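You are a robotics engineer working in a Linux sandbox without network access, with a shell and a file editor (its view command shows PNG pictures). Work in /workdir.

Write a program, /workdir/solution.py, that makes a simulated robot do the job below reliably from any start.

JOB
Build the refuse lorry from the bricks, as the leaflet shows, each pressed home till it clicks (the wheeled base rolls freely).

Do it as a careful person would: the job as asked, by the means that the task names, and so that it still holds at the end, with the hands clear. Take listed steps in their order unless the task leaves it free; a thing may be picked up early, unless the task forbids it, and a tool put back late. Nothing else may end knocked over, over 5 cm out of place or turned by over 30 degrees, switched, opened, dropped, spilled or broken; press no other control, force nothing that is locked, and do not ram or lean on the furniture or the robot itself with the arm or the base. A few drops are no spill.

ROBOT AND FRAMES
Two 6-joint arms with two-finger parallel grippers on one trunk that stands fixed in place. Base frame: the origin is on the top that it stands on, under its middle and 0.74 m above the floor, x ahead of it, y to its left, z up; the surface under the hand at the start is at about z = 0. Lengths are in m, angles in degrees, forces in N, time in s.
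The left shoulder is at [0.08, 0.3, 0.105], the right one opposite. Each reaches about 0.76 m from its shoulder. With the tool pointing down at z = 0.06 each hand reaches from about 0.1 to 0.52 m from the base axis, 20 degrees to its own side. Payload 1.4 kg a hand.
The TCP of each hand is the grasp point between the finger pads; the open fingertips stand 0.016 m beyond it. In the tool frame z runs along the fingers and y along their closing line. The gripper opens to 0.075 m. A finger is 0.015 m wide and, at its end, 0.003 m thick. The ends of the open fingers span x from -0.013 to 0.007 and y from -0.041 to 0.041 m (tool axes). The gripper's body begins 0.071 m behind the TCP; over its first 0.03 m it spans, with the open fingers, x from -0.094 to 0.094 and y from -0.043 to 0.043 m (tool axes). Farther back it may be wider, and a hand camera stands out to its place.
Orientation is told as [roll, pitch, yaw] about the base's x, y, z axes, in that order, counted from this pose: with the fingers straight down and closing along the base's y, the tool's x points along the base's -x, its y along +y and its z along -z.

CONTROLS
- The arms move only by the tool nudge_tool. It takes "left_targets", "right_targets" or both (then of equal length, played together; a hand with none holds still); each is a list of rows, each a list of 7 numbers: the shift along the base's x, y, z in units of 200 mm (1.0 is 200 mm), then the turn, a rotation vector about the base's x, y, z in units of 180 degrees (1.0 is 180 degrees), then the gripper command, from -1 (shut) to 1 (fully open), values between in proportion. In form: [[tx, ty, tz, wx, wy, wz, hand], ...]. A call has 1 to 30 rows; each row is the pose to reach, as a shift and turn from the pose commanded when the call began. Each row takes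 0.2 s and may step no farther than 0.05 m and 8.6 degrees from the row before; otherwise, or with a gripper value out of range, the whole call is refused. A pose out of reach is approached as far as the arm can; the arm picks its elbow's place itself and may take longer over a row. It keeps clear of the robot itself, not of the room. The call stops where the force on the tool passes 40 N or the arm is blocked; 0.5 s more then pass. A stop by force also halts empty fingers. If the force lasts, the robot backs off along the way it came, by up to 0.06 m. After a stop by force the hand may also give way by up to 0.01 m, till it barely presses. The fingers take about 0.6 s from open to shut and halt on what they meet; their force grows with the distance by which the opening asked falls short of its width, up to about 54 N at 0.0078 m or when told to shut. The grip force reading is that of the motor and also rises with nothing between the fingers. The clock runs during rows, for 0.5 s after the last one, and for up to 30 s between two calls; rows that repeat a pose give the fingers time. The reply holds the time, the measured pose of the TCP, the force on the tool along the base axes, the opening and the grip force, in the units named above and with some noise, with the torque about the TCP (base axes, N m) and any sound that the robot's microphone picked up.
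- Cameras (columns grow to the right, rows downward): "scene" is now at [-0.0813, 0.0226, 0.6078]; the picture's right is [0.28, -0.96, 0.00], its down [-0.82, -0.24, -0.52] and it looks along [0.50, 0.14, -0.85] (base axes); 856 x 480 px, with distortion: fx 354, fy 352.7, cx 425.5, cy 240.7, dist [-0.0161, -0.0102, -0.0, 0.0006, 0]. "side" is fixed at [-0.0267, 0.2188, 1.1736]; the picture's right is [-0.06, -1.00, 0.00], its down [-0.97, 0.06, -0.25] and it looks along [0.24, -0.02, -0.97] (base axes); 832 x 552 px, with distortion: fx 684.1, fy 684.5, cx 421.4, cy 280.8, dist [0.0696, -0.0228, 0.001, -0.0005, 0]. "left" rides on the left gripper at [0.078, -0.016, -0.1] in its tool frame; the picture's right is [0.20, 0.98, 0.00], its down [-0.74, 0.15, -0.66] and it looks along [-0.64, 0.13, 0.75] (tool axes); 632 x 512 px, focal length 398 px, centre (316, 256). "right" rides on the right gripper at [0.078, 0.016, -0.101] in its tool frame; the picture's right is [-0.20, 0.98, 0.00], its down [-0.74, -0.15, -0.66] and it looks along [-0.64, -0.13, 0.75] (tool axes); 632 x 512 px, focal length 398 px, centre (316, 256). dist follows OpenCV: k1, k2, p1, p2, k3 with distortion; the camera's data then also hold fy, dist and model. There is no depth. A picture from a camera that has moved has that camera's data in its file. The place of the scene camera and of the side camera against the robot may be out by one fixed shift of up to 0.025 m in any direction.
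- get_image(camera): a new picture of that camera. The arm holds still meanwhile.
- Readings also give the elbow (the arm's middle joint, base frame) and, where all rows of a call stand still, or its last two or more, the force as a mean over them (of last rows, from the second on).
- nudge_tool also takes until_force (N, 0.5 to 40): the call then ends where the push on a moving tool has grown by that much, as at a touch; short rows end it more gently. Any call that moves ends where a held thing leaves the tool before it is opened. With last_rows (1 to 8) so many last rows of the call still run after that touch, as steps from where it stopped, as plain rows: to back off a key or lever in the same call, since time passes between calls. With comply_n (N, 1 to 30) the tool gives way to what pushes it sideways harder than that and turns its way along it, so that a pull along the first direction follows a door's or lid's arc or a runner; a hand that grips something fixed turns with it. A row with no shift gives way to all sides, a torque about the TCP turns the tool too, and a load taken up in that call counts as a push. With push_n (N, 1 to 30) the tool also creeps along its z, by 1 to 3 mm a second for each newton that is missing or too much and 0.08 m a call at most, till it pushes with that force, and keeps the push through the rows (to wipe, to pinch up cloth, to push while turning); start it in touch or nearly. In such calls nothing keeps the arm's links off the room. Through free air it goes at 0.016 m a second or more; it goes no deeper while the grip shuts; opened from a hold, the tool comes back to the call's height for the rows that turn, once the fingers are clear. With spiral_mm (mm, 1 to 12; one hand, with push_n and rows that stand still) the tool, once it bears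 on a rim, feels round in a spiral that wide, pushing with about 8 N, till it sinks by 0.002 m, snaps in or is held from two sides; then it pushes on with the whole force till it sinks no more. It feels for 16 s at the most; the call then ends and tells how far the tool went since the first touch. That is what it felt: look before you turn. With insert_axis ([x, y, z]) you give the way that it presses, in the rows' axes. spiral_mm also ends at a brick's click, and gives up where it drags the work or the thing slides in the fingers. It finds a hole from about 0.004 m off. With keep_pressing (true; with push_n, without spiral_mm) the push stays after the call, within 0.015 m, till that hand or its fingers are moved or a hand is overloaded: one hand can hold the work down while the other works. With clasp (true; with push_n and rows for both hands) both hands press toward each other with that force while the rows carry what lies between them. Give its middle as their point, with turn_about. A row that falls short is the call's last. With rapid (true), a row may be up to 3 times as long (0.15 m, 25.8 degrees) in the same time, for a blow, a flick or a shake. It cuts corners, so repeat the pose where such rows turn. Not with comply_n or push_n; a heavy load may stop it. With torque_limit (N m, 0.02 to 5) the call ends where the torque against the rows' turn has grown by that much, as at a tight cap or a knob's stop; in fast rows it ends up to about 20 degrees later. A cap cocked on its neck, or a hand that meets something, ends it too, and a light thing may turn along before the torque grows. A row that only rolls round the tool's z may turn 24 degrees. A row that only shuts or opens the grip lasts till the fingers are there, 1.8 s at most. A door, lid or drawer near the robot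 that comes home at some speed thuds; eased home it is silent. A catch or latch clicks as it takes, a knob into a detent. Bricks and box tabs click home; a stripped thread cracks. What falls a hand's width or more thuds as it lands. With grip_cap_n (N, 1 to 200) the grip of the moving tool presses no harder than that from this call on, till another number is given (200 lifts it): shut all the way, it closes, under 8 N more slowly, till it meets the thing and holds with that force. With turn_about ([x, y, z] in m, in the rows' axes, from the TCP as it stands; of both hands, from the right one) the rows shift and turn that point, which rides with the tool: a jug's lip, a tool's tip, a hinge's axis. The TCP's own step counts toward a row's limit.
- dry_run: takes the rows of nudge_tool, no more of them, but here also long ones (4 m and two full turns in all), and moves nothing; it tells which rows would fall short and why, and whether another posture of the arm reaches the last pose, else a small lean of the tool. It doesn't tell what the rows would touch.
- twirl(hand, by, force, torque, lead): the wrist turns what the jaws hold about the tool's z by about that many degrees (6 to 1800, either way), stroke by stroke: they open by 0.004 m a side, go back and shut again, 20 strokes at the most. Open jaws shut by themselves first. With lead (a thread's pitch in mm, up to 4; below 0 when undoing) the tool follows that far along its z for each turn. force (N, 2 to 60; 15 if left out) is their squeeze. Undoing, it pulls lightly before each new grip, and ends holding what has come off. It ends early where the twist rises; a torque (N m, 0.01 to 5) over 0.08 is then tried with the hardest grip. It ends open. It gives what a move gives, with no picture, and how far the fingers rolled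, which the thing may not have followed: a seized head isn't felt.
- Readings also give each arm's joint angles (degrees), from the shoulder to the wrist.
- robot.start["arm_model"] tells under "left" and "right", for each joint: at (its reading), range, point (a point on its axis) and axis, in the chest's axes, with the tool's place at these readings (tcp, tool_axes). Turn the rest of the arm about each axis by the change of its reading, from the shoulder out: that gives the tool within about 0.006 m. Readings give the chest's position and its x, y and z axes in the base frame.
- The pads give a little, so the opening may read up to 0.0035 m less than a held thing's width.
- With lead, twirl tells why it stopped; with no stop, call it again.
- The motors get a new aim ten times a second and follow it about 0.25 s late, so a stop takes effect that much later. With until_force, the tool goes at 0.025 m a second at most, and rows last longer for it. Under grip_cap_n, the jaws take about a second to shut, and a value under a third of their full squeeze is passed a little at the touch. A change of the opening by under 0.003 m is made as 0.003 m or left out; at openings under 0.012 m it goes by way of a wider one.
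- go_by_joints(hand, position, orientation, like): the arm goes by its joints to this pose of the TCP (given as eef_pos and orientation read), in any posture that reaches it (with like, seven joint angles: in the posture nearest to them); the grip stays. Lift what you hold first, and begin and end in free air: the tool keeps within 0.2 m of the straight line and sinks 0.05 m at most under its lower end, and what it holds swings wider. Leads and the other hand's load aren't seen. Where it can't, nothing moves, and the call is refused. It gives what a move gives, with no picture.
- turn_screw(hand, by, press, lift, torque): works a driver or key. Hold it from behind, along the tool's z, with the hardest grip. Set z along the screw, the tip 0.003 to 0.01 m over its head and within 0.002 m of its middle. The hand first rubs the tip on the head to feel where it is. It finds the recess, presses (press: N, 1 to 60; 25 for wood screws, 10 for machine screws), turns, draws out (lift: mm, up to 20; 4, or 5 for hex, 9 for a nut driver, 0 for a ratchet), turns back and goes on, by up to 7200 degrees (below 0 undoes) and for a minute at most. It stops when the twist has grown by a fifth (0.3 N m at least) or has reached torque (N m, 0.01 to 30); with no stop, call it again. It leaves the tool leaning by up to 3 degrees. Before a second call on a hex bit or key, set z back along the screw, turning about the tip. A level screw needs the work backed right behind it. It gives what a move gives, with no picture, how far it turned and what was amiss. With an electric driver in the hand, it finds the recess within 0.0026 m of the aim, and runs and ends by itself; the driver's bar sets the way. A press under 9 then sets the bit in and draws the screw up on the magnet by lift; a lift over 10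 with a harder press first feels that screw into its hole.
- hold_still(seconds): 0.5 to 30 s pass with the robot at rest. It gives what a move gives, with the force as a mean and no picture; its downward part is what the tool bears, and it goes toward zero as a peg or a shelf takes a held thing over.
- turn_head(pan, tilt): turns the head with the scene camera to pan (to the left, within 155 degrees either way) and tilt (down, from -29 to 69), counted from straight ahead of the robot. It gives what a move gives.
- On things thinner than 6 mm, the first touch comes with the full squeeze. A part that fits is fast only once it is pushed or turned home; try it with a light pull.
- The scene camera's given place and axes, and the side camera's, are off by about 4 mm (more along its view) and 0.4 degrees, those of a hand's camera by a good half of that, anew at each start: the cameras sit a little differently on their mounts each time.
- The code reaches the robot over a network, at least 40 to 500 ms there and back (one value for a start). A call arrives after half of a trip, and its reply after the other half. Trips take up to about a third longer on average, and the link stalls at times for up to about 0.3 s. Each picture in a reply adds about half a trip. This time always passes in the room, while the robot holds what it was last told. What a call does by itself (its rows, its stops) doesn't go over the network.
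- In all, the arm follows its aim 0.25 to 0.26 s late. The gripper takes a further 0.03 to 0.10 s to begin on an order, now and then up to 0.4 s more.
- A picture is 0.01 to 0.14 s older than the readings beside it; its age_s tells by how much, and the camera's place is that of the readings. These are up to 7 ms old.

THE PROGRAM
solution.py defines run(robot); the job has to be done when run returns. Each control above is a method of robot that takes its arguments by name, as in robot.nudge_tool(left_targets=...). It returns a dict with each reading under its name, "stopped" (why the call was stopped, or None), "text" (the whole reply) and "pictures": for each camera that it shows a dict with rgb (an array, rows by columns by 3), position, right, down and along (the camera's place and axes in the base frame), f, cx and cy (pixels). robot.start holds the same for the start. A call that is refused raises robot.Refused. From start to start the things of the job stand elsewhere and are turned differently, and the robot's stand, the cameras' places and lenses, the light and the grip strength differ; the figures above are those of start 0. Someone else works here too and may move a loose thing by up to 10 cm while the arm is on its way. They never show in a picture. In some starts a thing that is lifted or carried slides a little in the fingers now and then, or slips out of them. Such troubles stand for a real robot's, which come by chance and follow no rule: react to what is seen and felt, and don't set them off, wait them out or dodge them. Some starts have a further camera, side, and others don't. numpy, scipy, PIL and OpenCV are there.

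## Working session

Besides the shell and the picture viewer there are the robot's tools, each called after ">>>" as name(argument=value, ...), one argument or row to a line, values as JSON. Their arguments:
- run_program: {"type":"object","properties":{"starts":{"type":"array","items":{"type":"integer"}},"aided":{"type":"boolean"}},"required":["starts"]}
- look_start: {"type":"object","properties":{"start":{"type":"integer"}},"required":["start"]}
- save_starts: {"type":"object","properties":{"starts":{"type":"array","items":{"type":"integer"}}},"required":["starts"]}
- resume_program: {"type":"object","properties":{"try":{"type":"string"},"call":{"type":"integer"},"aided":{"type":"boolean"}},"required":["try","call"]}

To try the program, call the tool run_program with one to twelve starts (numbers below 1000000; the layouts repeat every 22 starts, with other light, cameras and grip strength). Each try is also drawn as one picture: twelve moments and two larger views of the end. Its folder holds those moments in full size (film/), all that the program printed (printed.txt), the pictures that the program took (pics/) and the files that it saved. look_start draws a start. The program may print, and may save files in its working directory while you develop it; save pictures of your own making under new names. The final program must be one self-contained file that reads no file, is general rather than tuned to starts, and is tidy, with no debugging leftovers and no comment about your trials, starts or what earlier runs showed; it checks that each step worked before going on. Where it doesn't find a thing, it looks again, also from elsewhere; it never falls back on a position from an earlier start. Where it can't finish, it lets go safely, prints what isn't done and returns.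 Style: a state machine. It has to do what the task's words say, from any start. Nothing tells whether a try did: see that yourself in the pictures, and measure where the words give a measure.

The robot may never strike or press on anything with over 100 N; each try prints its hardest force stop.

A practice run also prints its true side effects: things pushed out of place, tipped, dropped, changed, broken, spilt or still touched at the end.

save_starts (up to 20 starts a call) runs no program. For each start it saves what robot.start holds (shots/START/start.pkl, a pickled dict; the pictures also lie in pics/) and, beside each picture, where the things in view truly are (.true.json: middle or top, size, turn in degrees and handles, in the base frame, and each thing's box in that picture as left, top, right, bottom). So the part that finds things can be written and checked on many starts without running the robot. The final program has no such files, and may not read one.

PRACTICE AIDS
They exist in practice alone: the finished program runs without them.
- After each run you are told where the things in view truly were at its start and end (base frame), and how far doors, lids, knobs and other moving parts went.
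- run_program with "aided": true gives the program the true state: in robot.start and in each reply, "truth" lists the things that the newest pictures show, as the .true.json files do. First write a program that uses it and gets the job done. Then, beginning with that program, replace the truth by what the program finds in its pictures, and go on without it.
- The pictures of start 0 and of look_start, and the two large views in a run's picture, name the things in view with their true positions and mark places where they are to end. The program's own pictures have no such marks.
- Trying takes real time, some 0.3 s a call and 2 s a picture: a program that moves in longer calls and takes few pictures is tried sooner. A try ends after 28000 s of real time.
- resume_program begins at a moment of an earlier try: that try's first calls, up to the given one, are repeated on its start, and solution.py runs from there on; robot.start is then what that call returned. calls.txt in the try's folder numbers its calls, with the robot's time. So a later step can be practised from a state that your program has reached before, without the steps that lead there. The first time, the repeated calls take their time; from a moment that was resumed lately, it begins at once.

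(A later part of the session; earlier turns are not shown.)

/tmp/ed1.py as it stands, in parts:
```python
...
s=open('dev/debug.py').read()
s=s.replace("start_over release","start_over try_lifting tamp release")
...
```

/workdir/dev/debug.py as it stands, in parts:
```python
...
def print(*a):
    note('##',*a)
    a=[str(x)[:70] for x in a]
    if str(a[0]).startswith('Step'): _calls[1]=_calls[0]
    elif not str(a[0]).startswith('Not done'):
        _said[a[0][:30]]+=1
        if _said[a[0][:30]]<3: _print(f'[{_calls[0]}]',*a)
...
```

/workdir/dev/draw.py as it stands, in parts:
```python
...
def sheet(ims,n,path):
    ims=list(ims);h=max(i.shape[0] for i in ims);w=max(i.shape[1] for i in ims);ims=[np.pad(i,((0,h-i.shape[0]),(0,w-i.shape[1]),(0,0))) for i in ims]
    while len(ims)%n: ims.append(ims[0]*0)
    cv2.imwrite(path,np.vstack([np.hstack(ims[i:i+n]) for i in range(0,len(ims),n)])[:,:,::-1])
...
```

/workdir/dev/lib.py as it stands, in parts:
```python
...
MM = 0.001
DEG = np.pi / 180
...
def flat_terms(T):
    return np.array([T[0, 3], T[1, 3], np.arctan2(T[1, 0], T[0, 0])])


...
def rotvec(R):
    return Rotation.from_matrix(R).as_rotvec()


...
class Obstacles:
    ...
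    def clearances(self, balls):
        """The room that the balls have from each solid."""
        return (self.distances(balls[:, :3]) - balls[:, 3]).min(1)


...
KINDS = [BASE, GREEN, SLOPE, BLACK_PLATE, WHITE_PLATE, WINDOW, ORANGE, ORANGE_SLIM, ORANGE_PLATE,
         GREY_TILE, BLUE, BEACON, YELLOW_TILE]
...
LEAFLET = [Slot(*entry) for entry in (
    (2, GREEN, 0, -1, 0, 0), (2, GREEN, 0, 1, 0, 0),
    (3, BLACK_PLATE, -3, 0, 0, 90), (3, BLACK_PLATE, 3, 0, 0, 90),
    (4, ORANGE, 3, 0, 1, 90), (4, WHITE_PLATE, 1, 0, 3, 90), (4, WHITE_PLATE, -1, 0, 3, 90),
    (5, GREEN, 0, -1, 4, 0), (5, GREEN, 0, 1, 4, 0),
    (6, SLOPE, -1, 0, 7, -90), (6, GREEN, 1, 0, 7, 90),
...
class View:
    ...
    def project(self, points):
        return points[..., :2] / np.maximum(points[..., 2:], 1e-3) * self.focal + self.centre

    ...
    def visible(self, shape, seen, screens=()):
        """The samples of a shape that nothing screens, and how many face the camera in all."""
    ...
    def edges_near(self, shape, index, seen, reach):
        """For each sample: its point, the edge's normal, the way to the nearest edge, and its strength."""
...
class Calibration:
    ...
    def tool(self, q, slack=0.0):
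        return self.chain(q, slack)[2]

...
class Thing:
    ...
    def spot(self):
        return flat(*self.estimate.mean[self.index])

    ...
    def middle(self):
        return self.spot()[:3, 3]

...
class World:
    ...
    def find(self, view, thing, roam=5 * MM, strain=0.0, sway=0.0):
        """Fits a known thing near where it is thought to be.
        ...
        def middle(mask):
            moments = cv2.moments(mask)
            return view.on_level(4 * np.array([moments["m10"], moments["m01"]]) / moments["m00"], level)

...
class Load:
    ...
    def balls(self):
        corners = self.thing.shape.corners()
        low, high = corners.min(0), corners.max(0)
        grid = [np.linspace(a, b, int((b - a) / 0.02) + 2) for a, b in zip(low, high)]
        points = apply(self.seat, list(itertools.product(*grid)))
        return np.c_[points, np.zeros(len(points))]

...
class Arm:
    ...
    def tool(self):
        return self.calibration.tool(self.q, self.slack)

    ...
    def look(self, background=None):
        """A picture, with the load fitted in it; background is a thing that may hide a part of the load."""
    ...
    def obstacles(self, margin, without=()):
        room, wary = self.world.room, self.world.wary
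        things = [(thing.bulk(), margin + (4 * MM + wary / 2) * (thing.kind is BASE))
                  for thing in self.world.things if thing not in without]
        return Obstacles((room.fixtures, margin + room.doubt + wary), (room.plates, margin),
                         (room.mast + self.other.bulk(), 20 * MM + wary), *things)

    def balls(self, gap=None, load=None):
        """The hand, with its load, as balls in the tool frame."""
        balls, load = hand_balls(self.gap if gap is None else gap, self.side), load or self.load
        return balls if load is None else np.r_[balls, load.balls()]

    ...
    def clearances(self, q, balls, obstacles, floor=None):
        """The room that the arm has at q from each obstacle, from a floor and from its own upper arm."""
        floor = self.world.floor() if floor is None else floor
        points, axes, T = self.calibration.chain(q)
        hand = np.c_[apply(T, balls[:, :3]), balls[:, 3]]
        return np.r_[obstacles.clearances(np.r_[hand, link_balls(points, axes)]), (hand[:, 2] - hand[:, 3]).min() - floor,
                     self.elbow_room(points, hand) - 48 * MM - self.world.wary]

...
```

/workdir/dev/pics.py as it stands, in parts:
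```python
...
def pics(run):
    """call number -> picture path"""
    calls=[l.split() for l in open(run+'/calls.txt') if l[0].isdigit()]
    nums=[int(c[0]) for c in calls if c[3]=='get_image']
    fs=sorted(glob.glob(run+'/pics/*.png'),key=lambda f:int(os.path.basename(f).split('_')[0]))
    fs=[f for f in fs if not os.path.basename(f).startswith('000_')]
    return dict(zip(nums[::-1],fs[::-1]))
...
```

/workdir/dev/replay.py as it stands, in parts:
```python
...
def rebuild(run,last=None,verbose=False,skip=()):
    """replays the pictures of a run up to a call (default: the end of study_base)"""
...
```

View /workdir/dev/t.png

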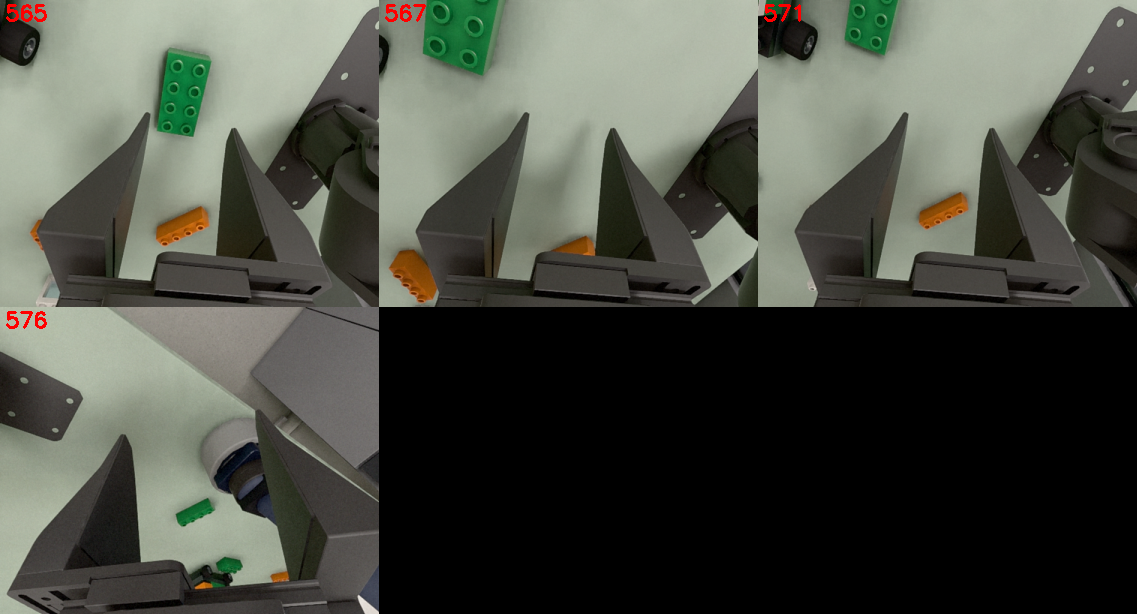

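```bash
cd /workdir; cat > dev/state.py <<'EOF'
"""load a saved Job state offline: from state import *; name,j=load('039_start35',637)"""
import sys,os,pickle,gzip;sys.path.insert(0,os.path.dirname(__file__))
import lib;from lib import *
np.set_printoptions(precision=2,suppress=True,linewidth=200)
lib.note=print
def show(T): return np.r_[T[:3,3]/MM,rotvec(T[:3,:3])/DEG].round(1)
lib.show=show
def load(run,call,robot=None):
    fixed=KINDS+LEAFLET+[k.shape for k in KINDS]
    class U(pickle.Unpickler):
        def persistent_load(s,p): return robot if p=='robot' else fixed[p]
        def find_class(s,m,n): return getattr(lib,n) if m in('lorry_mod','solution','__main__') else super().find_class(m,n)
    return U(gzip.open(f'/workdir/runs/{run}/state_{call}.pkl','rb')).load()
EOF
ls -la runs/039_start35/*.pkl | tail -5; cat > /tmp/a.py <<'EOF'
import sys;sys.path.insert(0,'dev');from state import *
name,j=load('039_start35',637)
a=j.arms[1];print(a.q/DEG,a.aim/DEG,show(a.tool()),j.arms[0].q/DEG)
print(a.clearances(a.q,a.balls(),a.obstacles(15*MM))/MM)
print([ (t.kind.name,(t.middle()[:2]).round(2)) for t in j.world.things])
print([s.arm.side for s in j.scouts],[v/DEG for v in j.scouts[0].visited[-62:-55]])
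print(j.world.wary)
EOF
python3 /tmp/a.py; sed -n 570,582p runs/039_start35/calls.txt | cut -c1-200
```

```text
-rw-r--r-- 1 agent agent  305467 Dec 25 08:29 runs/039_start35/state_697.pkl
-rw-r--r-- 1 agent agent  307435 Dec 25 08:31 runs/039_start35/state_757.pkl
-rw-r--r-- 1 agent agent  227216 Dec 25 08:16 runs/039_start35/state_78.pkl
-rw-r--r-- 1 agent agent  308128 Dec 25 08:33 runs/039_start35/state_817.pkl
-rw-r--r-- 1 agent agent  227109 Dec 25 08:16 runs/039_start35/state_98.pkl
[-148.64  -17.12  -27.56  121.05    8.2   165.23] [-148.64  -17.12  -27.56  121.05    8.2   165.23] [ 202.1 -246.6  492.2   -3.8   99.4   23.7] [ -0.79  -9.4  -45.61 -10.08   0.8    0.42]
[ 190.41  492.21 1021.13  441.13  409.41  162.97  163.14  142.13   72.52  427.13  389.88  454.43  535.88  667.66  780.92  736.53  455.88  680.38  501.01  237.12  166.57  227.02  425.82  387.23
  360.52    0.11]
[('orange 1x4 brick', array([0.16, 0.45])), ('orange 1x4 brick', array([0.3 , 0.53])), ('grey tile', array([0.41, 0.48])), ('window frame', array([0.27, 0.62])), ('green 2x4 brick', array([0.53, 0.53])), ('blue 2x2 brick', array([0.5 , 0.25])), ('blue 2x2 brick', array([0.49, 0.45])), ('yellow round brick', array([0.43, 0.4 ])), ('orange plate', array([ 0.34, -0.04])), ('yellow tile', array([ 0.14, -0.11])), ('green sloped brick', array([0.14, 0.04])), ('wheeled base', array([0.35, 0.24]))]
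['left', 'right'] [array([ -62.47,   -8.09,   29.53,   -6.63,  -35.26, -103.54]), array([-39.41,  36.84, -21.2 , -48.64,   5.38, -55.  ]), array([ 34.26,  38.66, -20.74, -63.88,  18.8 , -88.48]), array([ -3.21,  -4.02,  11.59, -12.33,  -9.75, -86.75]), array([-18.04,  -4.05,  11.58, -12.3 ,  -9.97, -86.9 ]), array([-41.32,  -4.23,  11.59, -12.38,   9.13,  86.33]), array([-18.12,   4.69,   5.19, -11.95, -11.06,  32.96])]
0.012
570 987.2 s nudge_tool
571 987.5 s get_image
572 992.6 s nudge_tool
573 992.9 s dry_run
574 999.8 s nudge_tool
575 1001.8 s nudge_tool
576 1002.0 s get_image
577 1002.7 s dry_run
578 1008.6 s nudge_tool
579 1009.6 s go_by_joints
580 1011.6 s go_by_joints
581 1013.5 s go_by_joints
582 1015.5 s go_by_joints
```

```bash
cd /workdir; ls runs | grep 034; sed 's/^\[\([0-9]*\)\] /\1 /' runs/034_start42/notes.txt | grep -v 'flick\|align\|lean' | tail -40 | cut -c1-200; cat dev/lost.py | head -30; cat dev/searches.py | head -30
```

```text
034_start12
034_start14
034_start17
034_start23
034_start25
034_start33
034_start35
034_start38
034_start40
034_start41
034_start42
034_start43
247 > recover 28
250 > decide 28
250 > search 28
253 > decide 28
253 > reach 28 right black plate [  0.1   -0.   129.28] tilt 16 w 0.032 to [  0.18  -0.   159.03]
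257 ## reach: the black plate is not where it was
257 > recover 29
260 > decide 29
260 > search 29
355 > decide 40
355 > reach 40 right black plate [  0.1   -0.   129.88] tilt 24 w 0.032 to [  0.19  -0.05 152.99]
361 ## reach: the black plate is not where it was
361 > recover 40
364 > decide 40
364 > search 40
367 > decide 41
367 > reach 41 right black plate [  0.11  -0.   129.58] tilt 32 w 0.032 to [  0.19  -0.05 152.99]
371 > descend 41
373 poised [-1.7 -0.3  1.6  0.5 -0.4  0.5]
373 trimmed [-1.7 -0.3  1.6  0.5 -0.4  0.5]
374 down [-1.1 -1.6  1.2  0.3  0.1  0.3] [ 2.6 -6.3  8.3]
374 > grip 41
377 held 0.0307 0.66 [-0.  -0.2  1.3 -0.4  1.4  0.6]
377 > put_down 41
380 put [ 1.6 -0.9  0.9  0.1  0.3  0.1] [ 0.8 -0.9  2.4]
383 > decide 42
383 > reach 42 left black plate [  0.19  -0.04 152.95] tilt 0 w 0.064 to None
388 > descend 42
390 poised [ 1.6 -3.  -0.2  0.5 -0.7 -0.2]
391 trimmed [-0.7 -0.5  4.2 -0.1 -0.3 -0.4]
392 down [ 0.7 -2.2  0.9 -0.  -0.3 -0.4] [-0.9  0.   4.4]
392 > grip 42
395 held 0.0629 0.71 [-0.9  4.3  0.5  0.1 -0.1  0.2]
395 > bring 42
397   over [-0.74  0.16 -0.82  0.29  0.36  0.23] (0.77, 0.6, 0.89)
399   over [-0.01  0.26 -0.91  0.37  0.35  0.08] (0.79, 0.6, 0.89)
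399 > lower 43
412 > press 44
414   touch [ 0.9 -0.   2.1 -0.2  0.6 -0.1] [-1.7  0.6  0.8] (-0.11, 0.05) [-0.   -0.7   0.13 -0.07  0.02 -0.03]
419   hard [ 0.8 -0.1 -1.1 -0.6  0.7 -0.2] False (0.76, 0.54, 0.53)
import sys;sys.path.insert(0,'/workdir/dev');from pair import *
import lib
for s in map(int,sys.argv[2:]):
    run=f'runs/{sys.argv[1]}_start{s}';txt=open(run+'/notes.txt').read()
    steps=[int(n) for n in re.findall(r'\[(\d+)\] ## Step',txt)]
    w,L,R,views=rebuild(run);P=pics(run);lorry=[t for t in w.things if t.kind is BASE][0];w.base_found=True
    import copy;E0=copy.deepcopy((w.estimate.mean,w.estimate.covariance));out=[]
    for k,n0 in enumerate(steps):
        n=max(m for m in P if m<=n0);lorry.shape=lorry_shape(k+1)
        w.things=[];w.lost_lorry=lorry;a=L if 'left' in P[n] else R;a.robot=Cam(load(P[n]));a.gap=.075;v=a.look();t=time.time()
        w.recognise=lambda *a:False
        g=w.off_by_a_stud;F=[]
        def o(*a): f=g(*a);F.append((round(float(f.score),2),round(f.share,2)));return f
        w.off_by_a_stud=o;w.survey(v);w.off_by_a_stud=g
        print(s,k,n,'found' if w.lost_lorry is None else 'LOST ',flat_terms(lorry.spot()).round(3),F,round(time.time()-t,1))
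import sys;sys.path.insert(0,'/workdir/dev');from replay import *
import io,contextlib
from multiprocessing import Pool
def one(run):
    s=int(re.search(r'start(\d+)',run)[1]);m=re.search(r'\[(\d+)\] > study_base',open(run+'/notes.txt').read());last=int(m[1]) if m else 150
    b=io.StringIO();t=time.time()
    with contextlib.redirect_stdout(b): w,L,R,views=rebuild(run,last,True)
    Ls=b.getvalue().strip().split('\n');adds=[l for l in Ls if "+ ['" in l];rem=sum(l.split('] - ')[1].count("'")//2 for l in Ls)
    E=[];bad=[]
    for x in truth(s):
        y=min(w.things,key=lambda y:np.linalg.norm(y.middle()[:2]-x['centre'][:2]));e=np.linalg.norm(y.middle()[:2]-x['centre'][:2])/MM;E.append(e)
        if e>8 or x['name'].split()[0] not in y.kind.name and y.kind is not BASE: bad.append((x['name'],y.kind.name,round(e)))
    return run,last,'last add',adds[-1].split()[0],'removed',rem,[k.name for k in w.missing()],'err',round(float(np.median(E)),1),bad,round(time.time()-t)
if __name__=='__main__':
    for r in Pool(2).imap(one,sorted(sum([glob.glob(f'runs/{a}_start*') for a in sys.argv[1:]],[]))): print(*r,flush=True)
```

```bash
cd /workdir; cat dev/src/70_plans.py
```

```text
# ---------------------------------------------------------------- planning where to grip and where to put down

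class Grasp:
    """A pose of the tool over a thing's spot on the table; rest is how the thing is to lie when it is set down.

    With no width it is the pose in which the shut fingers press on the thing's top.
    """

    def __init__(self, tool, width, tips, rest, true=False):
        self.tool, self.width, self.tips, self.rest, self.true = tool, width, tips, rest, true
        self.opening = min(width + 16 * MM, OPENING) if width else 0.0


def off_middle(kind):
    """How far from a part's middle it is held for building, away from the camera's side.

    A slim part is held clear of its neighbour. One that goes over an axle is held inside it, lest the lorry tip.
    """
    if kind.width < 20 * MM:
        return 1 * MM
    return -3.5 * MM * any(slot.kind is kind and slot.over_axle and kind.form != "round" for slot in LEAFLET)


def grasps(thing):
    """The ways to grip a thing, the plainest first. The true ones serve for building."""
    kind, found = thing.kind, []
    size = np.abs(thing.rest[:3, :3]) @ [kind.length, kind.width, kind.height]
    if kind.form == "round":
        size = np.minimum(size, kind.length)
    for quarter, tilt, offset in itertools.product(range(4), range(-48, 49, 8), (0, -1, 1)):
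        free, width = size[:2] if quarter % 2 == 0 else size[1::-1]
        by_ends = width > kind.length - 1 * MM
        tips = 9 * MM if size[2] > 10 * MM and (by_ends or kind is not SLOPE) else 1.5 * MM
        along = offset * (free / 2 - 8 * MM)
        if kind is BASE:
            tips, along = max(19 * MM, thing.top() - 70 * MM), offset * 10 * MM
        elif by_ends and thing.upright() and (offset == tilt == 0 or kind.width < 20 * MM):
            along = off_middle(kind)
        across_studs = abs(thing.rest[1 - quarter % 2, 2]) > 0.1
        if width < OPENING - 8 * MM and not across_studs and (offset == 0 or free > 20 * MM and kind is not BEACON):
            tip = (along, 0, tips + 7 * MM * abs(np.sin(tilt * DEG)))
            tool = flat(0, 0, quarter * np.pi / 2) @ pose(ry(tilt * DEG) @ DOWN, tip) @ shift(z=-TIP)
            true = by_ends and tilt == offset == 0 and thing.upright()
            found.append((abs(tilt) / 16 + 2 * abs(offset) + 0.4 * (not by_ends), Grasp(tool, width, tips, thing.rest, true)))
    return [grasp for _, grasp in sorted(found, key=lambda pair: pair[0])]


def next_grasps(thing):
    """The grasps that bring a part on: those for building or, if it has tumbled, those that turn it toward upright."""
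    if thing.upright():
        return [grasp for grasp in grasps(thing) if grasp.true]
    found, lean = [], thing.lean()
    target = 90 * DEG if lean > 100 * DEG else 0.0
    for short, grasp, way in itertools.product((0, 10 * DEG), grasps(thing), (-1, 1)):
        turn = exp6(np.r_[0, 0, 0, grasp.tool[:3, 1] * way * (lean - target - short)])
        rest = thing.kind.resting((turn @ thing.rest)[:3, :3])
        balls = hand_balls(grasp.opening, "left")
        heights = apply(rest @ inv(thing.rest) @ grasp.tool, balls[:, :3])[:, 2] - balls[:, 3]
        if abs(rest[2, 2] - np.cos(target + short)) < 0.01 and abs(rest[2, 0]) < 0.8 and heights.min() > 0:
            found.append(Grasp(grasp.tool, grasp.width, grasp.tips, rest))
    return found


def touches(thing, arm):
    """The ways to press the shut fingers on a thing's top, the plainest first."""
    found, spot = [], thing.spot()
    corners = np.array([(x, y, 16) for x in (-7, 7) for y in (-3, 3)]) * MM
    for pitch, roll, twist in itertools.product((30, 15, 0, -15, -30, -44, -57), range(-40, 41, 20), range(-110, 111, 55)):
        R = rz(bearing(spot[:3, 3] - arm.foot)) @ ry(pitch * DEG) @ rx(roll * DEG) @ rz(twist * DEG) @ DOWN
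        tips = corners @ R.T
        lowest = np.average(tips, axis=0, weights=np.exp(-tips[:, 2] / (2 * MM)))
        tool = inv(spot) @ pose(R, spot[:3, 3] + thing.top() * UP - [*lowest[:2], tips[:, 2].min()])
        found.append((abs(pitch) + abs(roll) + abs(twist) / 10, Grasp(tool, 0.0, thing.top(), thing.rest)))
    return [grasp for _, grasp in sorted(found, key=lambda pair: pair[0])]


def rise_over(thing, grasp):
    return max(60 * MM, thing.top() + 20 * MM - grasp.tips)


class Errand:
    """An arm is to take a thing by a grasp and bring it to a spot on the table or, with none, into the lorry."""

    def __init__(self, arm, thing, grasp, spot=None):
        self.arm, self.thing, self.grasp, self.spot = arm, thing, grasp, spot
        self.aim = None


class Planner:
    """Works out errands from the map."""

    ELBOW_ROOM = 35 * MM

    def __init__(self, world, builder):
        self.world, self.builder = world, builder
        self.site = None
        self.failures = []

    def failed_before(self, arm, T):
        return any(side == arm.side and np.abs(T - known)[:3, :3].max() < 0.1
                   and np.abs(T - known)[:3, 3].max() < 12 * MM for side, known in self.failures)

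    def usable(self, arm, thing, candidates, spot=None, margin=3 * MM):
        """Those of the candidate grasps that an arm can come down to, with the thing at its own spot or another."""
        spot = thing.spot() if spot is None else spot
        if np.linalg.norm(spot[:3, 3] - arm.foot) > 0.8:
            return
        obstacles = arm.obstacles(margin, [thing])
        for grasp in candidates:
            T = spot @ grasp.tool
            if not self.failed_before(arm, T) and arm.hover_for(
                    T, rise_over(thing, grasp), arm.balls(grasp.opening), obstacles) is not None:
                yield grasp

    @staticmethod
    def put_pose(arm, load, grasp, spot):
        """The tool's pose that rests a load at a spot or, where the fingertips stick out below it, just over it."""
        T = spot @ grasp.rest @ inv(load.seat)
        return shift(z=max(-arm.lowest(T, hand_balls(grasp.opening, arm.side)), 0)) @ T

    def can_put(self, arm, load, grasp, spot, obstacles):
        T = self.put_pose(arm, load, grasp, spot)
        return not self.failed_before(arm, T) and arm.hover_for(
            T, rise_over(load.thing, grasp), arm.balls(grasp.opening, load), obstacles) is not None

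    def free_spots(self, arm, thing, for_builder):
        """Spots on the table with room round them, those that suit the arms best first."""
        cells = self.world.cells[self.world.room.is_open(self.world.cells, 50 * MM)]
        others = [solid for other in self.world.things if other is not thing for solid in other.bulk()]
        lorry = box((-0.064, -0.047, 0), (0.064, 0.047, 0.1)).moved(self.site)
        room = Obstacles((others, 0), ([lorry], self.ELBOW_ROOM)).distance(cells + 3 * MM * UP)
        room -= np.hypot(thing.kind.length, thing.kind.width) / 2
        reaches = [np.linalg.norm((cells - user.foot)[:, :2], axis=1) for user in (arm, self.builder)]
        cost = np.abs(reaches[0] - 0.32) + np.abs(reaches[1] - 0.32) * (2 if for_builder else 0.3)
        cost += 3 * np.maximum(0.03 - room, 0) + 0.2 * np.linalg.norm(cells - thing.middle(), axis=1)
        cost += np.maximum(0.18 - np.linalg.norm(cells - self.site[:3, 3], axis=1), 0)
        allowed = (room > 4 * MM) & (reaches[0] > 0.2) & (reaches[0] < 0.6)
        if for_builder:
            allowed &= (reaches[1] > 0.2) & (reaches[1] < 0.44)
        chosen = []
        for cell in cells[allowed][np.argsort(cost[allowed])]:
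            if len(chosen) < 25 and all(np.linalg.norm(cell - other) > 25 * MM for other in chosen):
                chosen.append(cell)
        return chosen

    def spot_for(self, arm, load, grasp, for_builder):
        """Where an arm can put a load down; if it is for the builder, so that he can take it on from there."""
        obstacles, wanted = arm.obstacles(8 * MM, [load.thing]), next_grasps(load.thing)[:12] if for_builder else []
        heading = bearing((grasp.rest @ inv(load.seat))[:3, 1])
        for cell in self.free_spots(arm, load.thing, for_builder):
            for twist in (0, -30, 30, -60, 60, -90, 90):
                spot = flat(*cell[:2], bearing(cell - arm.foot) + (90 + twist) * DEG - heading)
                if self.can_put(arm, load, grasp, spot, obstacles) and (
                        not for_builder or any(self.usable(self.builder, load.thing, wanted, spot, 8 * MM))):
                    return spot
        return None

    def arms_for(self, thing):
        return sorted((self.builder, self.builder.other), key=lambda arm: np.linalg.norm(thing.middle() - arm.foot))

    def carry(self, thing, arms, candidates, for_builder):
        """An errand that brings a thing to a free spot."""
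        for arm in arms:
            for grasp in itertools.islice(self.usable(arm, thing, candidates), 4):
                spot = self.spot_for(arm, Load(thing, inv(grasp.tool) @ thing.rest), grasp, for_builder)
                if spot is not None:
                    return Errand(arm, thing, grasp, spot)
        return None

    def first_errand(self, things, *choices):
        """The first errand that one of these ways finds for one of these things: at ease, or else in cramped room."""
        for ways in choices:
            for wary, way, thing in itertools.product((World.WARY, 0.0), ways, things):
                self.world.wary = wary
                errand = way(thing)
                if errand is not None:
                    return errand
        return None

    def fetch(self, kind):
        """The next errand on the way to having a part of this kind in the builder's hand."""
        things = sorted((thing for thing in self.world.things if thing.kind is kind),
                        key=lambda thing: np.linalg.norm(thing.middle() - self.site[:3, 3]))
        errand = self.first_errand(things, (self.pick, self.ferry), (self.put_aside,), (self.drag,), (self.make_room,))
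        if errand is None:
            self.failures.clear()
            raise Trouble(f"no hand can get at the {kind.name}")
        return errand

    def pick(self, thing):
        if not thing.upright():
            return self.carry(thing, [self.builder], next_grasps(thing), False)
        return next((Errand(self.builder, thing, grasp) for grasp in self.usable(self.builder, thing, next_grasps(thing))), None)

    def ferry(self, thing):
        return self.carry(thing, self.arms_for(thing), grasps(thing), True)

    def put_aside(self, thing):
        return self.carry(thing, self.arms_for(thing), grasps(thing), False)

    def drag(self, thing):
        """An errand that draws a thing, which is too far or too hemmed in to be gripped, toward the open table."""
        room, here = self.world.room, thing.spot()
        fixed = Obstacles((room.fixtures + room.plates + room.mast, 0))
        loose = Obstacles(([solid for other in self.world.things if other is not thing for solid in other.bulk()], 0))

        def ease(point):
            reach = min(np.linalg.norm((point - foot)[:2]) for foot in room.feet)
            return min(fixed.distance(point[None] + 5 * MM * UP)[0], 0.15) - 2 * max(reach - 0.5, 0)

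        def is_free(way):
            body = apply(thing.place(), thing.shape.points[::8]) * [1, 1, 0] + 3 * MM * UP
            rooms = [np.minimum(fixed.distance(body + way * share), loose.distance(body + way * share)).min()
                     for share in np.linspace(0, 1, 6)]
            return min(rooms[1:]) > min(rooms[0] - 1 * MM, 8 * MM) and room.on_table(body + way).all()

        # A tall, slim part would topple if it were drawn broadside.
        slim = thing.upright() and thing.kind.width < thing.kind.height
        turns = (-12, 0, 12, 168, 180, 192) if slim else range(0, 360, 20)
        ways = [here[:3, :3] @ rz(turn * DEG) @ [length, 0, 0] for turn in turns for length in (0.04, 0.08)]
        ways = [way for way in sorted(ways, key=lambda way: -ease(here[:3, 3] + way))
                if ease(here[:3, 3] + way) > ease(here[:3, 3]) + 8 * MM and is_free(way)]
        for arm in self.arms_for(thing):
            candidates = list(itertools.islice(self.usable(arm, thing, touches(thing, arm)), 20))
            for way in ways:
                halfway = self.usable(arm, thing, candidates, shift(*way / 2) @ here)
                for grasp in self.usable(arm, thing, halfway, shift(*way) @ here):
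                    return Errand(arm, thing, grasp, shift(*way) @ here)
        return None

    def make_room(self, thing):
        """An errand that takes away one of a thing's neighbours."""
        others = [(np.linalg.norm(other.middle() - thing.middle()), other) for other in self.world.things
                  if other is not thing and other.kind is not BASE]
        errands = (self.put_aside(other) for distance, other in sorted(others, key=lambda pair: pair[0]) if distance < 0.12)
        return next((errand for errand in errands if errand is not None), None)

    # The building site.

    def facing(self, spot):
        """How far a lorry at this spot is from standing broadside to the builder."""
        return wrap(flat_terms(spot)[2] - bearing(spot[:3, 3] - self.builder.foot) + np.pi / 2)

    def serves(self, spot, slots, margin):
        """Whether the builder can bring the parts to these slots of a lorry at this spot."""
        arm, room = self.builder, self.world.room
        obstacles = Obstacles((room.fixtures, room.doubt + margin), (room.mast, 20 * MM + margin))
        balls = arm.balls(OPENING)
        for slot in slots:
            seat = inv(pose(rz(np.pi / 2) @ DOWN, (0, 0, 8 * MM + TIP)))
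            for turn in (0, np.pi) if slot.kind is SLOPE else (0,):
                T = spot @ slot.pose_for(seat) @ flat(0, 0, turn) @ inv(seat)
                high = arm.eased(shift(z=max(15 * MM, (0.145 if slot.step > 7 else 0.1) - T[2, 3])) @ T)
                for q in (arm.solve(T), arm.solve(shift(z=10 * MM) @ T, 1.5 * DEG + margin * 4), arm.solve(high)):
                    if q is None or arm.clearance(q, balls, obstacles, 0) < 15 * MM + margin:
                        return False
        return True

    def in_the_way(self, spot):
        ground = box((-0.064, -0.047, -1), (0.064, 0.047, 1)).moved(spot)
        return [thing for thing in self.world.things if thing.kind is not BASE
                and ground.distance(thing.bulk()[0].corners).min() < self.ELBOW_ROOM]

    def choose_site(self, lorry, slots):
        """The spot where the lorry is best built: broadside to the builder, with few things to clear away."""
        foot, here = self.builder.foot, lorry.spot()
        spots = [flat(*(foot + rz(swing * DEG) @ [reach, 0, 0])[:2], (swing - 90 + askew) * DEG)
                 for swing in range(-90, 91, 6) for reach in (0.28, 0.3, 0.32, 0.34) for askew in (0, -12, 12)]
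        corners = BASE.shape.corners()
        spots = [spot for spot in spots if self.world.room.is_open(apply(spot, corners), 30 * MM).all()]

        def cost(spot):
            return (len(self.in_the_way(spot)) + abs(self.facing(spot)) + 10 * abs(np.linalg.norm((spot[:3, 3] - foot)[:2]) - 0.31)
                    + 2 * np.linalg.norm(spot[:3, 3] - here[:3, 3]) + 8 * max(0.2 - abs(spot[1, 3]), 0))

        ranked = sorted([(cost(spot) + 1, spot) for spot in spots]
                        + [(cost(here), here)] * bool(abs(self.facing(here)) < 20 * DEG), key=lambda pair: pair[0])
        for margin, (_, spot) in itertools.product((10 * MM, 3 * MM, -3 * MM), ranked):
            if self.serves(spot, slots, margin) and (spot is here or self.shift_lorry(lorry, spot) is not None):
                return spot
        raise Trouble("there is no place to build the lorry")

    def shift_lorry(self, lorry, spot):
        obstacles = self.builder.obstacles(5 * MM, [lorry] + self.in_the_way(spot))
        turns = (0, np.pi) if lorry.shape is BASE.shape else (0,)
        for grasp, turn in itertools.product(itertools.islice(self.usable(self.builder, lorry, grasps(lorry)), 6), turns):
            if self.can_put(self.builder, Load(lorry, inv(grasp.tool)), grasp, spot @ flat(0, 0, turn), obstacles):
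                return Errand(self.builder, lorry, grasp, spot @ flat(0, 0, turn))
        return None
```

```bash
cd /workdir; grep -n '##' runs/034_start42/notes.txt | cut -d: -f2- | tail -22 | cut -c1-120; python3 dev/pics.py runs/034_start42 247 260 1 4 0.5; cp dev/t.png dev/t2.png; grep '##' runs/034_start38/notes.txt | tail -5; ls runs/034_start38/pics | wc -l;  python3 dev/pics.py runs/034_start38 1 120 1 8 0.28
```

```text
[128] ## Step 2: the green 2x4 brick is home.
[165] ## Step 2: the green 2x4 brick is home.
[202] ## Step 3: the black plate is home.
[212] ## grip: the left arm fell short: stopped in row 5 (left hand): the held thing left the tool; the commanded pose i
[213] ## The black plate has fallen.
[237] ## reach: the black plate is not where it was
[247] ## reach: the black plate is not where it was
[257] ## reach: the black plate is not where it was
[361] ## reach: the black plate is not where it was
[175] ## search: not found: window frame
186
```

View /workdir/dev/t2.png

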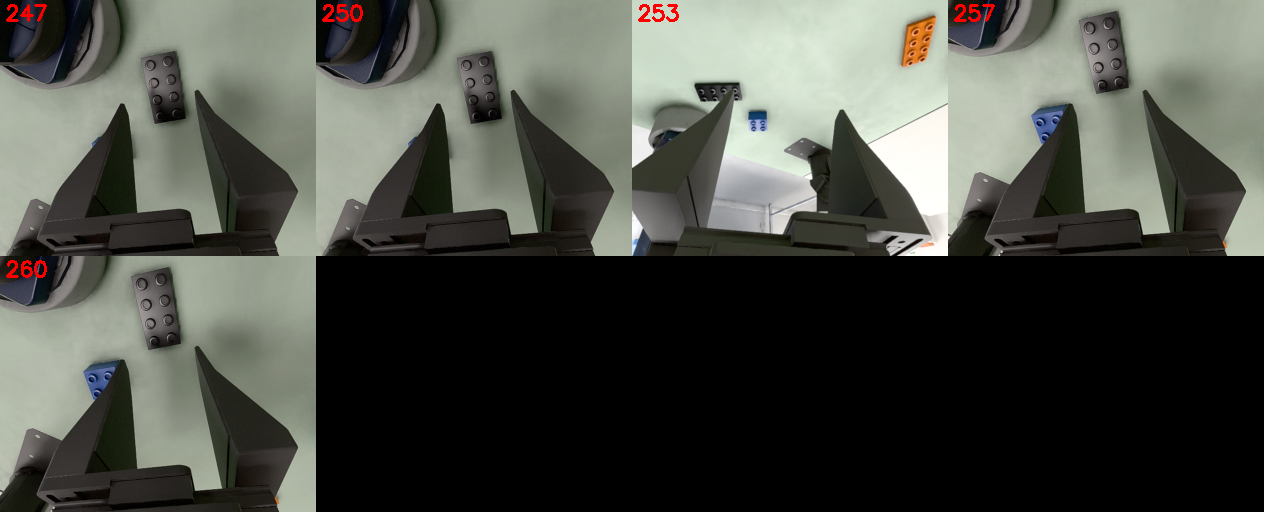

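View /workdir/dev/t.png

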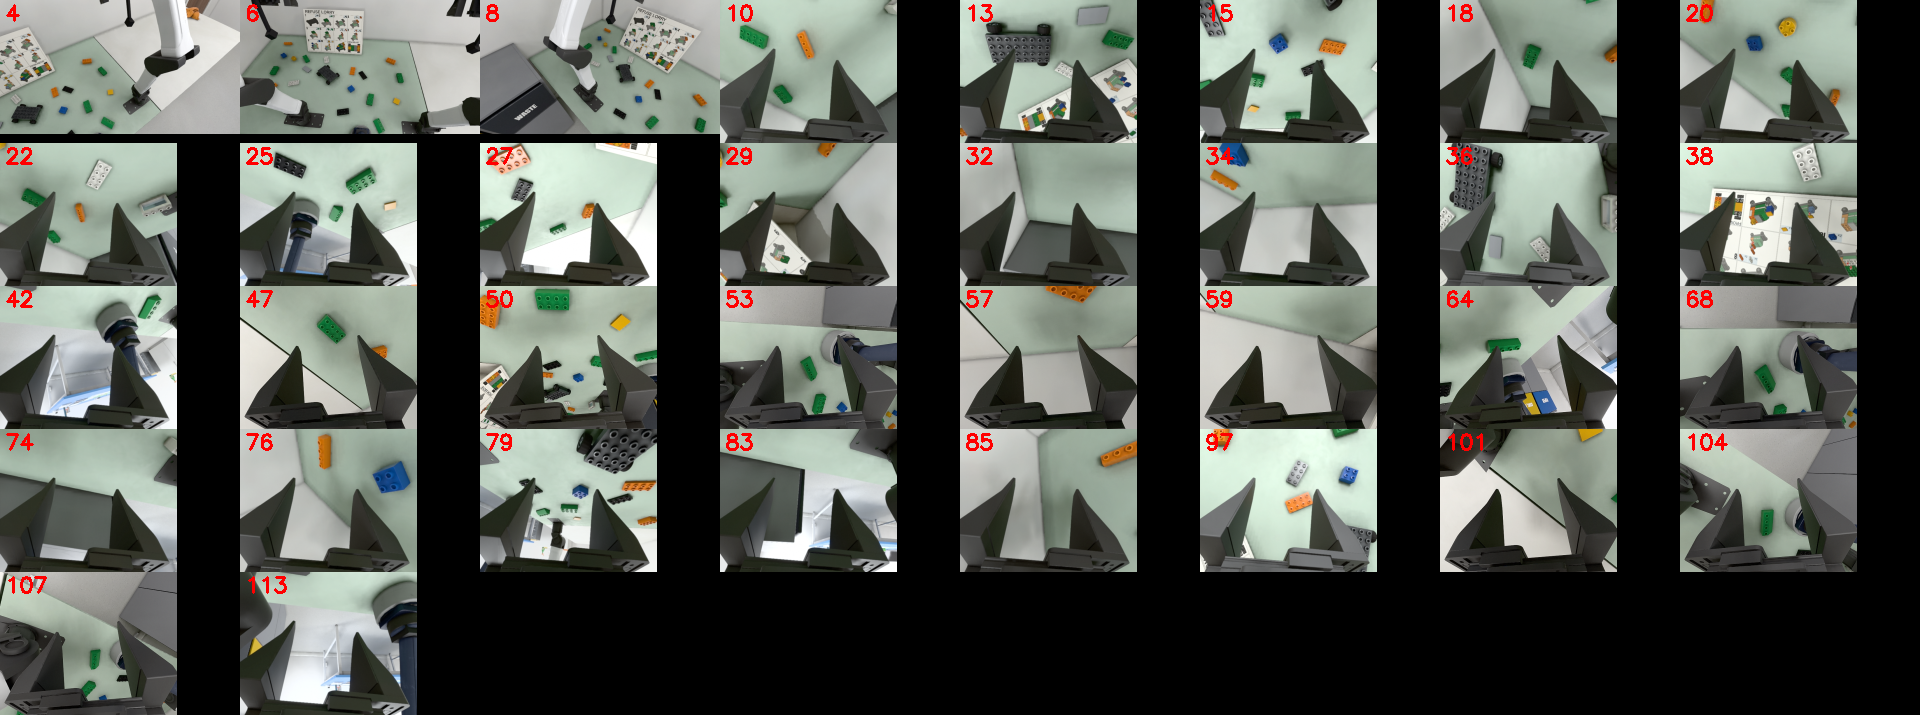

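```bash
cd /workdir; cat dev/replay.py; sed -n 110,207p dev/src/30_vision.py
```

```text
import sys,os;sys.path.insert(0,os.path.dirname(__file__));from pics import *
import time,re
class Cam:
    def __init__(s,p): s.p=p
    def get_image(s,camera): return {'pictures':{camera:s.p}}
def start_of(run):
    f=run+'/start.pkl'
    if os.path.exists(f): return pickle.load(open(f,'rb'))
    return pickle.load(open(f"shots/{int(run.split('start')[1])}/start.pkl",'rb'))
def rebuild(run,last=None,verbose=False,skip=()):
    """replays the pictures of a run up to a call (default: the end of study_base)"""
    class Rb: start=start_of(run)
    if last is None: last=int(re.search(r'\[(\d+)\] > decide',open(run+'/notes.txt').read())[1])
    w=World();L,R=Arm(Rb,'left',w),Arm(Rb,'right',w);L.other,R.other=R,L;A=dict(left=L,right=R);P=pics(run)
    w.room=Room([View(load(P[n])) for n in sorted(P) if 'scene' in P[n]][:3],[L.foot,R.foot]);w.unseen=1.0*w.room.is_open(w.cells,8*MM);views={}
    for n in sorted(P):
        side=P[n].split('_')[-1][:-4]
        if n>last or side not in A or n in skip: continue
        a=A[side];a.robot=Cam(load(P[n]));v=a.look();old=set(w.things);w.survey(v);views[n]=v
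        if verbose: print(n,side,(a.q/DEG).round(),'+',[t.kind.name for t in w.things if t not in old],'-',[t.kind.name for t in old if t not in w.things])
    w.room.register(w.things)
    return w,L,R,views
def truth(s):
    return json.load(open(f'shots/{s%22}/pics/000_scene.true.json'))['things']
def plan_picture(w,k=420,extra=()):
    X,Y=np.meshgrid(np.arange(0.85,-0.2,-1/k),np.arange(0.95,-0.8,-1/k),indexing='ij');P=np.dstack([X,Y,0*X]);im=np.zeros(X.shape+(3,),np.uint8)
    for v in w.room.views:
        x=np.dstack([v.sample(v.rgb[...,c],P) for c in range(3)]);im=np.where(x.sum(2,keepdims=True)>0,x,im).astype(np.uint8)
    px=lambda p:(np.c_[(0.95-p[:,1])*k,(0.85-p[:,0])*k]).astype(np.int32)
    for s in w.room.fixtures+w.room.plates: cv2.polylines(im,[cv2.convexHull(px(s.corners))],True,(255,0,0),1)
    for t in w.things:
        for s in t.bulk(): cv2.polylines(im,[cv2.convexHull(px(s.corners))],True,(255,0,255),1)
    return im
if __name__=='__main__':
    ims=[]
    for path in sys.argv[1:]:
        w,L,R,views=rebuild(path);s=int(re.search(r'start(\d+)',path)[1]);E=[]
        for t in truth(s):
            x=min(w.things,key=lambda x:np.linalg.norm(x.middle()[:2]-t['centre'][:2]));e=(x.middle()[:2]-t['centre'][:2])/MM;E.append(np.linalg.norm(e))
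            if E[-1]>6: print('  ',t['name'],x.kind.name,e)
        print(path,len(w.things),'err',np.mean(E).round(1),np.max(E).round(1))
        for a in(L,R):
            i=a.calibration.index;m=w.estimate.mean[i];sd=np.sqrt(np.diag(w.estimate.covariance))[i]
            print('  ',m[:9]/DEG,'shift',m[15:18]/MM,'lean',m[18:20]/DEG,'+-',sd[18:20]/DEG,'mount',m[20:23]/MM,'+-',sd[20:23]/MM)
        ims.append(plan_picture(w))
    sheet(ims,2,'dev/t.png')
        if shape.studs:
            index = index[~behind_studs(shape.points[index], np.array(shape.studs), eye)]
        facing = len(index)
        pixels = self.project(apply(seen, shape.points[index]))
        index = index[(pixels > 3).all(1) & (pixels < [self.width - 4, self.last_row]).all(1)]
        for solid in list(self.screens) + list(screens):
            index = index[~solid.hides(apply(seen, shape.points[index]), np.zeros(3), 1 * MM)]
        return index, facing

    def edges_near(self, shape, index, seen, reach):
        """For each sample: its point, the edge's normal, the way to the nearest edge, and its strength."""
        points = apply(seen, shape.points[index])
        pixels = self.project(points)
        along = unit(self.project(points + shape.tangents[index] @ seen[:3, :3].T * 1e-4) - pixels)
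        normals = np.c_[-along[:, 1], along[:, 0]]
        brighter = self.project(points + shape.brighter[index] @ seen[:3, :3].T * 1e-4) - pixels
        sign = np.sign((brighter * normals).sum(1))[:, None]
        steps = np.arange(-reach - 1, reach + 1.01, 0.5)
        grid = (pixels[:, None] + steps[None, :, None] * normals[:, None]).astype(np.float32)
        profile = cv2.remap(self.smooth, grid[..., 0], grid[..., 1], cv2.INTER_CUBIC, borderMode=cv2.BORDER_REPLICATE)
        profile /= profile.mean(1, keepdims=True)
        change, steps = profile[:, 2:] - profile[:, :-2], steps[1:-1]
        slope = np.where(sign != 0, np.maximum(change.sum(2) * sign / 3 ** 0.5, 0), np.linalg.norm(change, axis=2))
        peaks = (slope[:, 1:-1] >= slope[:, :-2]) & (slope[:, 1:-1] > slope[:, 2:])
        merit = peaks * np.sqrt(slope[:, 1:-1]) * np.exp(-(steps[1:-1] / reach) ** 2)
        best, row = merit.argmax(1) + 1, np.arange(len(index))
        before, top, after = slope[row, best - 1], slope[row, best], slope[row, best + 1]
        strength = (merit.max(1) > 0) * top ** 2 / (top ** 2 + 0.05 ** 2)
        offset = steps[best] + 0.25 * (before - after) / np.minimum(before - 2 * top + after, -1e-6)
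        return points, normals, np.where(strength > 0, offset, 0), strength

    def fit(self, shape, seen, expected, spread, screens=(), reaches=(5, 4, 3, 2, 2)):
        """Pulls a shape from a first pose on to the picture's edges, given an expected pose and its covariance."""
        weight = np.linalg.inv(spread)
        for turn, reach in enumerate(reaches):
            if turn in (0, len(reaches) - 2):
                index, facing = self.visible(shape, seen, screens)
                if len(index) < 25:
                    return Fit(seen)
            points, normals, offset, strength = self.edges_near(shape, index, seen, reach)
            pull = np.c_[normals, -(normals * points[:, :2]).sum(1) / points[:, 2]] * self.focal / points[:, 2:]
            pull = pull @ seen[:3, :3]
            J = np.c_[pull, np.cross(shape.points[index], pull)]
            step, home = np.zeros(6), log6(inv(seen) @ expected)
            for _ in range(3):
                trust = 0.25 * strength / (1 + ((offset - J @ step) / (0.25 * reach)) ** 2)
                information = J.T @ (J * trust[:, None])
                step = np.linalg.solve(information + weight, J.T @ (trust * offset) + weight @ home)
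            seen = seen @ exp6(step)
        score = np.mean(strength * np.exp(-((offset - J @ step) / 1.2) ** 2))
        return Fit(seen, information, weight @ (step - home), score, len(index), len(index) / facing)

    @cached_property
    def edge_maps(self):
        """Edge strength in eight directions, at half size and with a blank margin."""
        tone = np.log(self.smooth)
        gx, gy = cv2.Sobel(tone, -1, 1, 0) / 8, cv2.Sobel(tone, -1, 0, 1) / 8
        xx, xy, yy = (np.einsum("ijk,ijk->ij", a, b) for a, b in ((gx, gx), (gx, gy), (gy, gy)))
        scale = 1 / (xx + yy + 0.04 ** 2)
        cos, sin, total = (xx - yy) * scale, 2 * xy * scale, (xx + yy) * scale
        maps = []
        for a in np.arange(8, dtype=np.float32) * np.float32(np.pi / 4):
            strength = np.maximum(cos * np.cos(a) + sin * np.sin(a) - 0.3 * total, 0) / 0.7
            strength = cv2.dilate(strength, np.ones((3, 3)))
            maps.append(np.pad(cv2.resize(strength, None, fx=0.5, fy=0.5, interpolation=cv2.INTER_AREA), self.MARGIN))
        return np.array(maps, np.float32)

    def slide(self, shape, seen, reach, screens=()):
        """Slides a shape across the picture, up to reach pixels, to where it covers most edges."""
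        radius = int(min(reach, 180) / 2)
        index, _ = self.visible(shape, seen, screens)
        if len(index) < 25:
            return 0.0, seen
        index = index[np.linspace(0, len(index) - 1, min(300, len(index))).astype(int)]
        points = apply(seen, shape.points[index])
        pixels = self.project(points)
        along = self.project(points + shape.tangents[index] @ seen[:3, :3].T * 1e-4) - pixels
        bins = np.round(np.arctan2(along[:, 0], -along[:, 1]) / (np.pi / 8)).astype(int) % 8
        size = 2 * radius + 1
        votes = np.zeros((size, size), np.float32)
        for b, (u, v) in zip(bins, np.round((pixels - 0.5) / 2).astype(int) + self.MARGIN - radius):
            votes += self.edge_maps[b, v:v + size, u:u + size]
        v, u = np.unravel_index(votes.argmax(), votes.shape)
        middle = pixels.mean(0)
        old, new = unit(self.rays(middle)), unit(self.rays(middle + 2 * np.array([u - radius, v - radius])))
        return votes.max() / len(index), exp6(np.r_[0, 0, 0, np.cross(old, new)]) @ seen


def behind_studs(points, tops, eye):
    """Which points the studs with these tops hide from the eye."""
    rays = eye - points
    rise = np.maximum(rays[:, 2:], 1e-6)
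    low = np.maximum((tops[:, 2] - STUD - points[:, 2:]) / rise, 0)
    high = (tops[:, 2] - points[:, 2:]) / rise
    gap = tops[None, :, :2] - points[:, None, :2]
    nearest = (gap * rays[:, None, :2]).sum(2) / ((rays[:, :2] ** 2).sum(1, keepdims=True) + 1e-12)
    miss = gap - np.clip(nearest, low, np.maximum(high, low))[..., None] * rays[:, None, :2]
    return (((miss ** 2).sum(2) < STUD_OUTER ** 2) & (high * rise > 0.3 * MM)).any(1)
```

```bash
cd /workdir; cat > /tmp/a.py <<'EOF'
import sys;sys.path.insert(0,'dev');from replay import *
import lib;lib.note=lambda *a:None
run='runs/034_start42'
w,L,R,views=rebuild(run);P=pics(run)
t=min(w.things,key=lambda t:np.linalg.norm(t.middle()-[.1,0,0]));print(t.kind.name,flat_terms(t.spot()))
ims=[]
for n in (237,247,257):
    a=L if 'left' in P[n] else R;a.robot=Cam(load(P[n]));a.gap=.048;v=a.look();f=w.find(v,t);print(n,f.score,f.share,f.count,flat_terms(v.camera@f.seen))
    idx,_=v.visible(t.shape,f.seen);pts,nrm,off,st=v.edges_near(t.shape,idx,f.seen,2)
    px=v.project(pts);x0,y0=(px.min(0)-15).astype(int).clip(0);x1,y1=(px.max(0)+15).astype(int)
    im=cv2.resize(v.rgb[y0:y1,x0:x1],None,fx=4,fy=4,interpolation=cv2.INTER_CUBIC);im0=im.copy()
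    for p,o,s in zip(px,off,st):
        g=s*np.exp(-(o/1.2)**2);cv2.circle(im,tuple(((p-[x0,y0]+.5)*4).astype(int)),2,(int(255*(1-g)),int(255*g),0),-1)
    ims+=[cv2.resize(x,(400,700)) for x in(im0,im)]
sheet(ims[2:],4,'dev/t.png')
EOF
python3 /tmp/a.py
```

```text
black plate [0.11 0.   2.23]
237 0.5569946443055332 1.0 370 [ 0.1  -0.    2.28]
247 0.5818840333829275 1.0 371 [ 0.1  -0.    2.28]
257 0.5722130025286584 1.0 370 [ 0.1  -0.    2.28]
```

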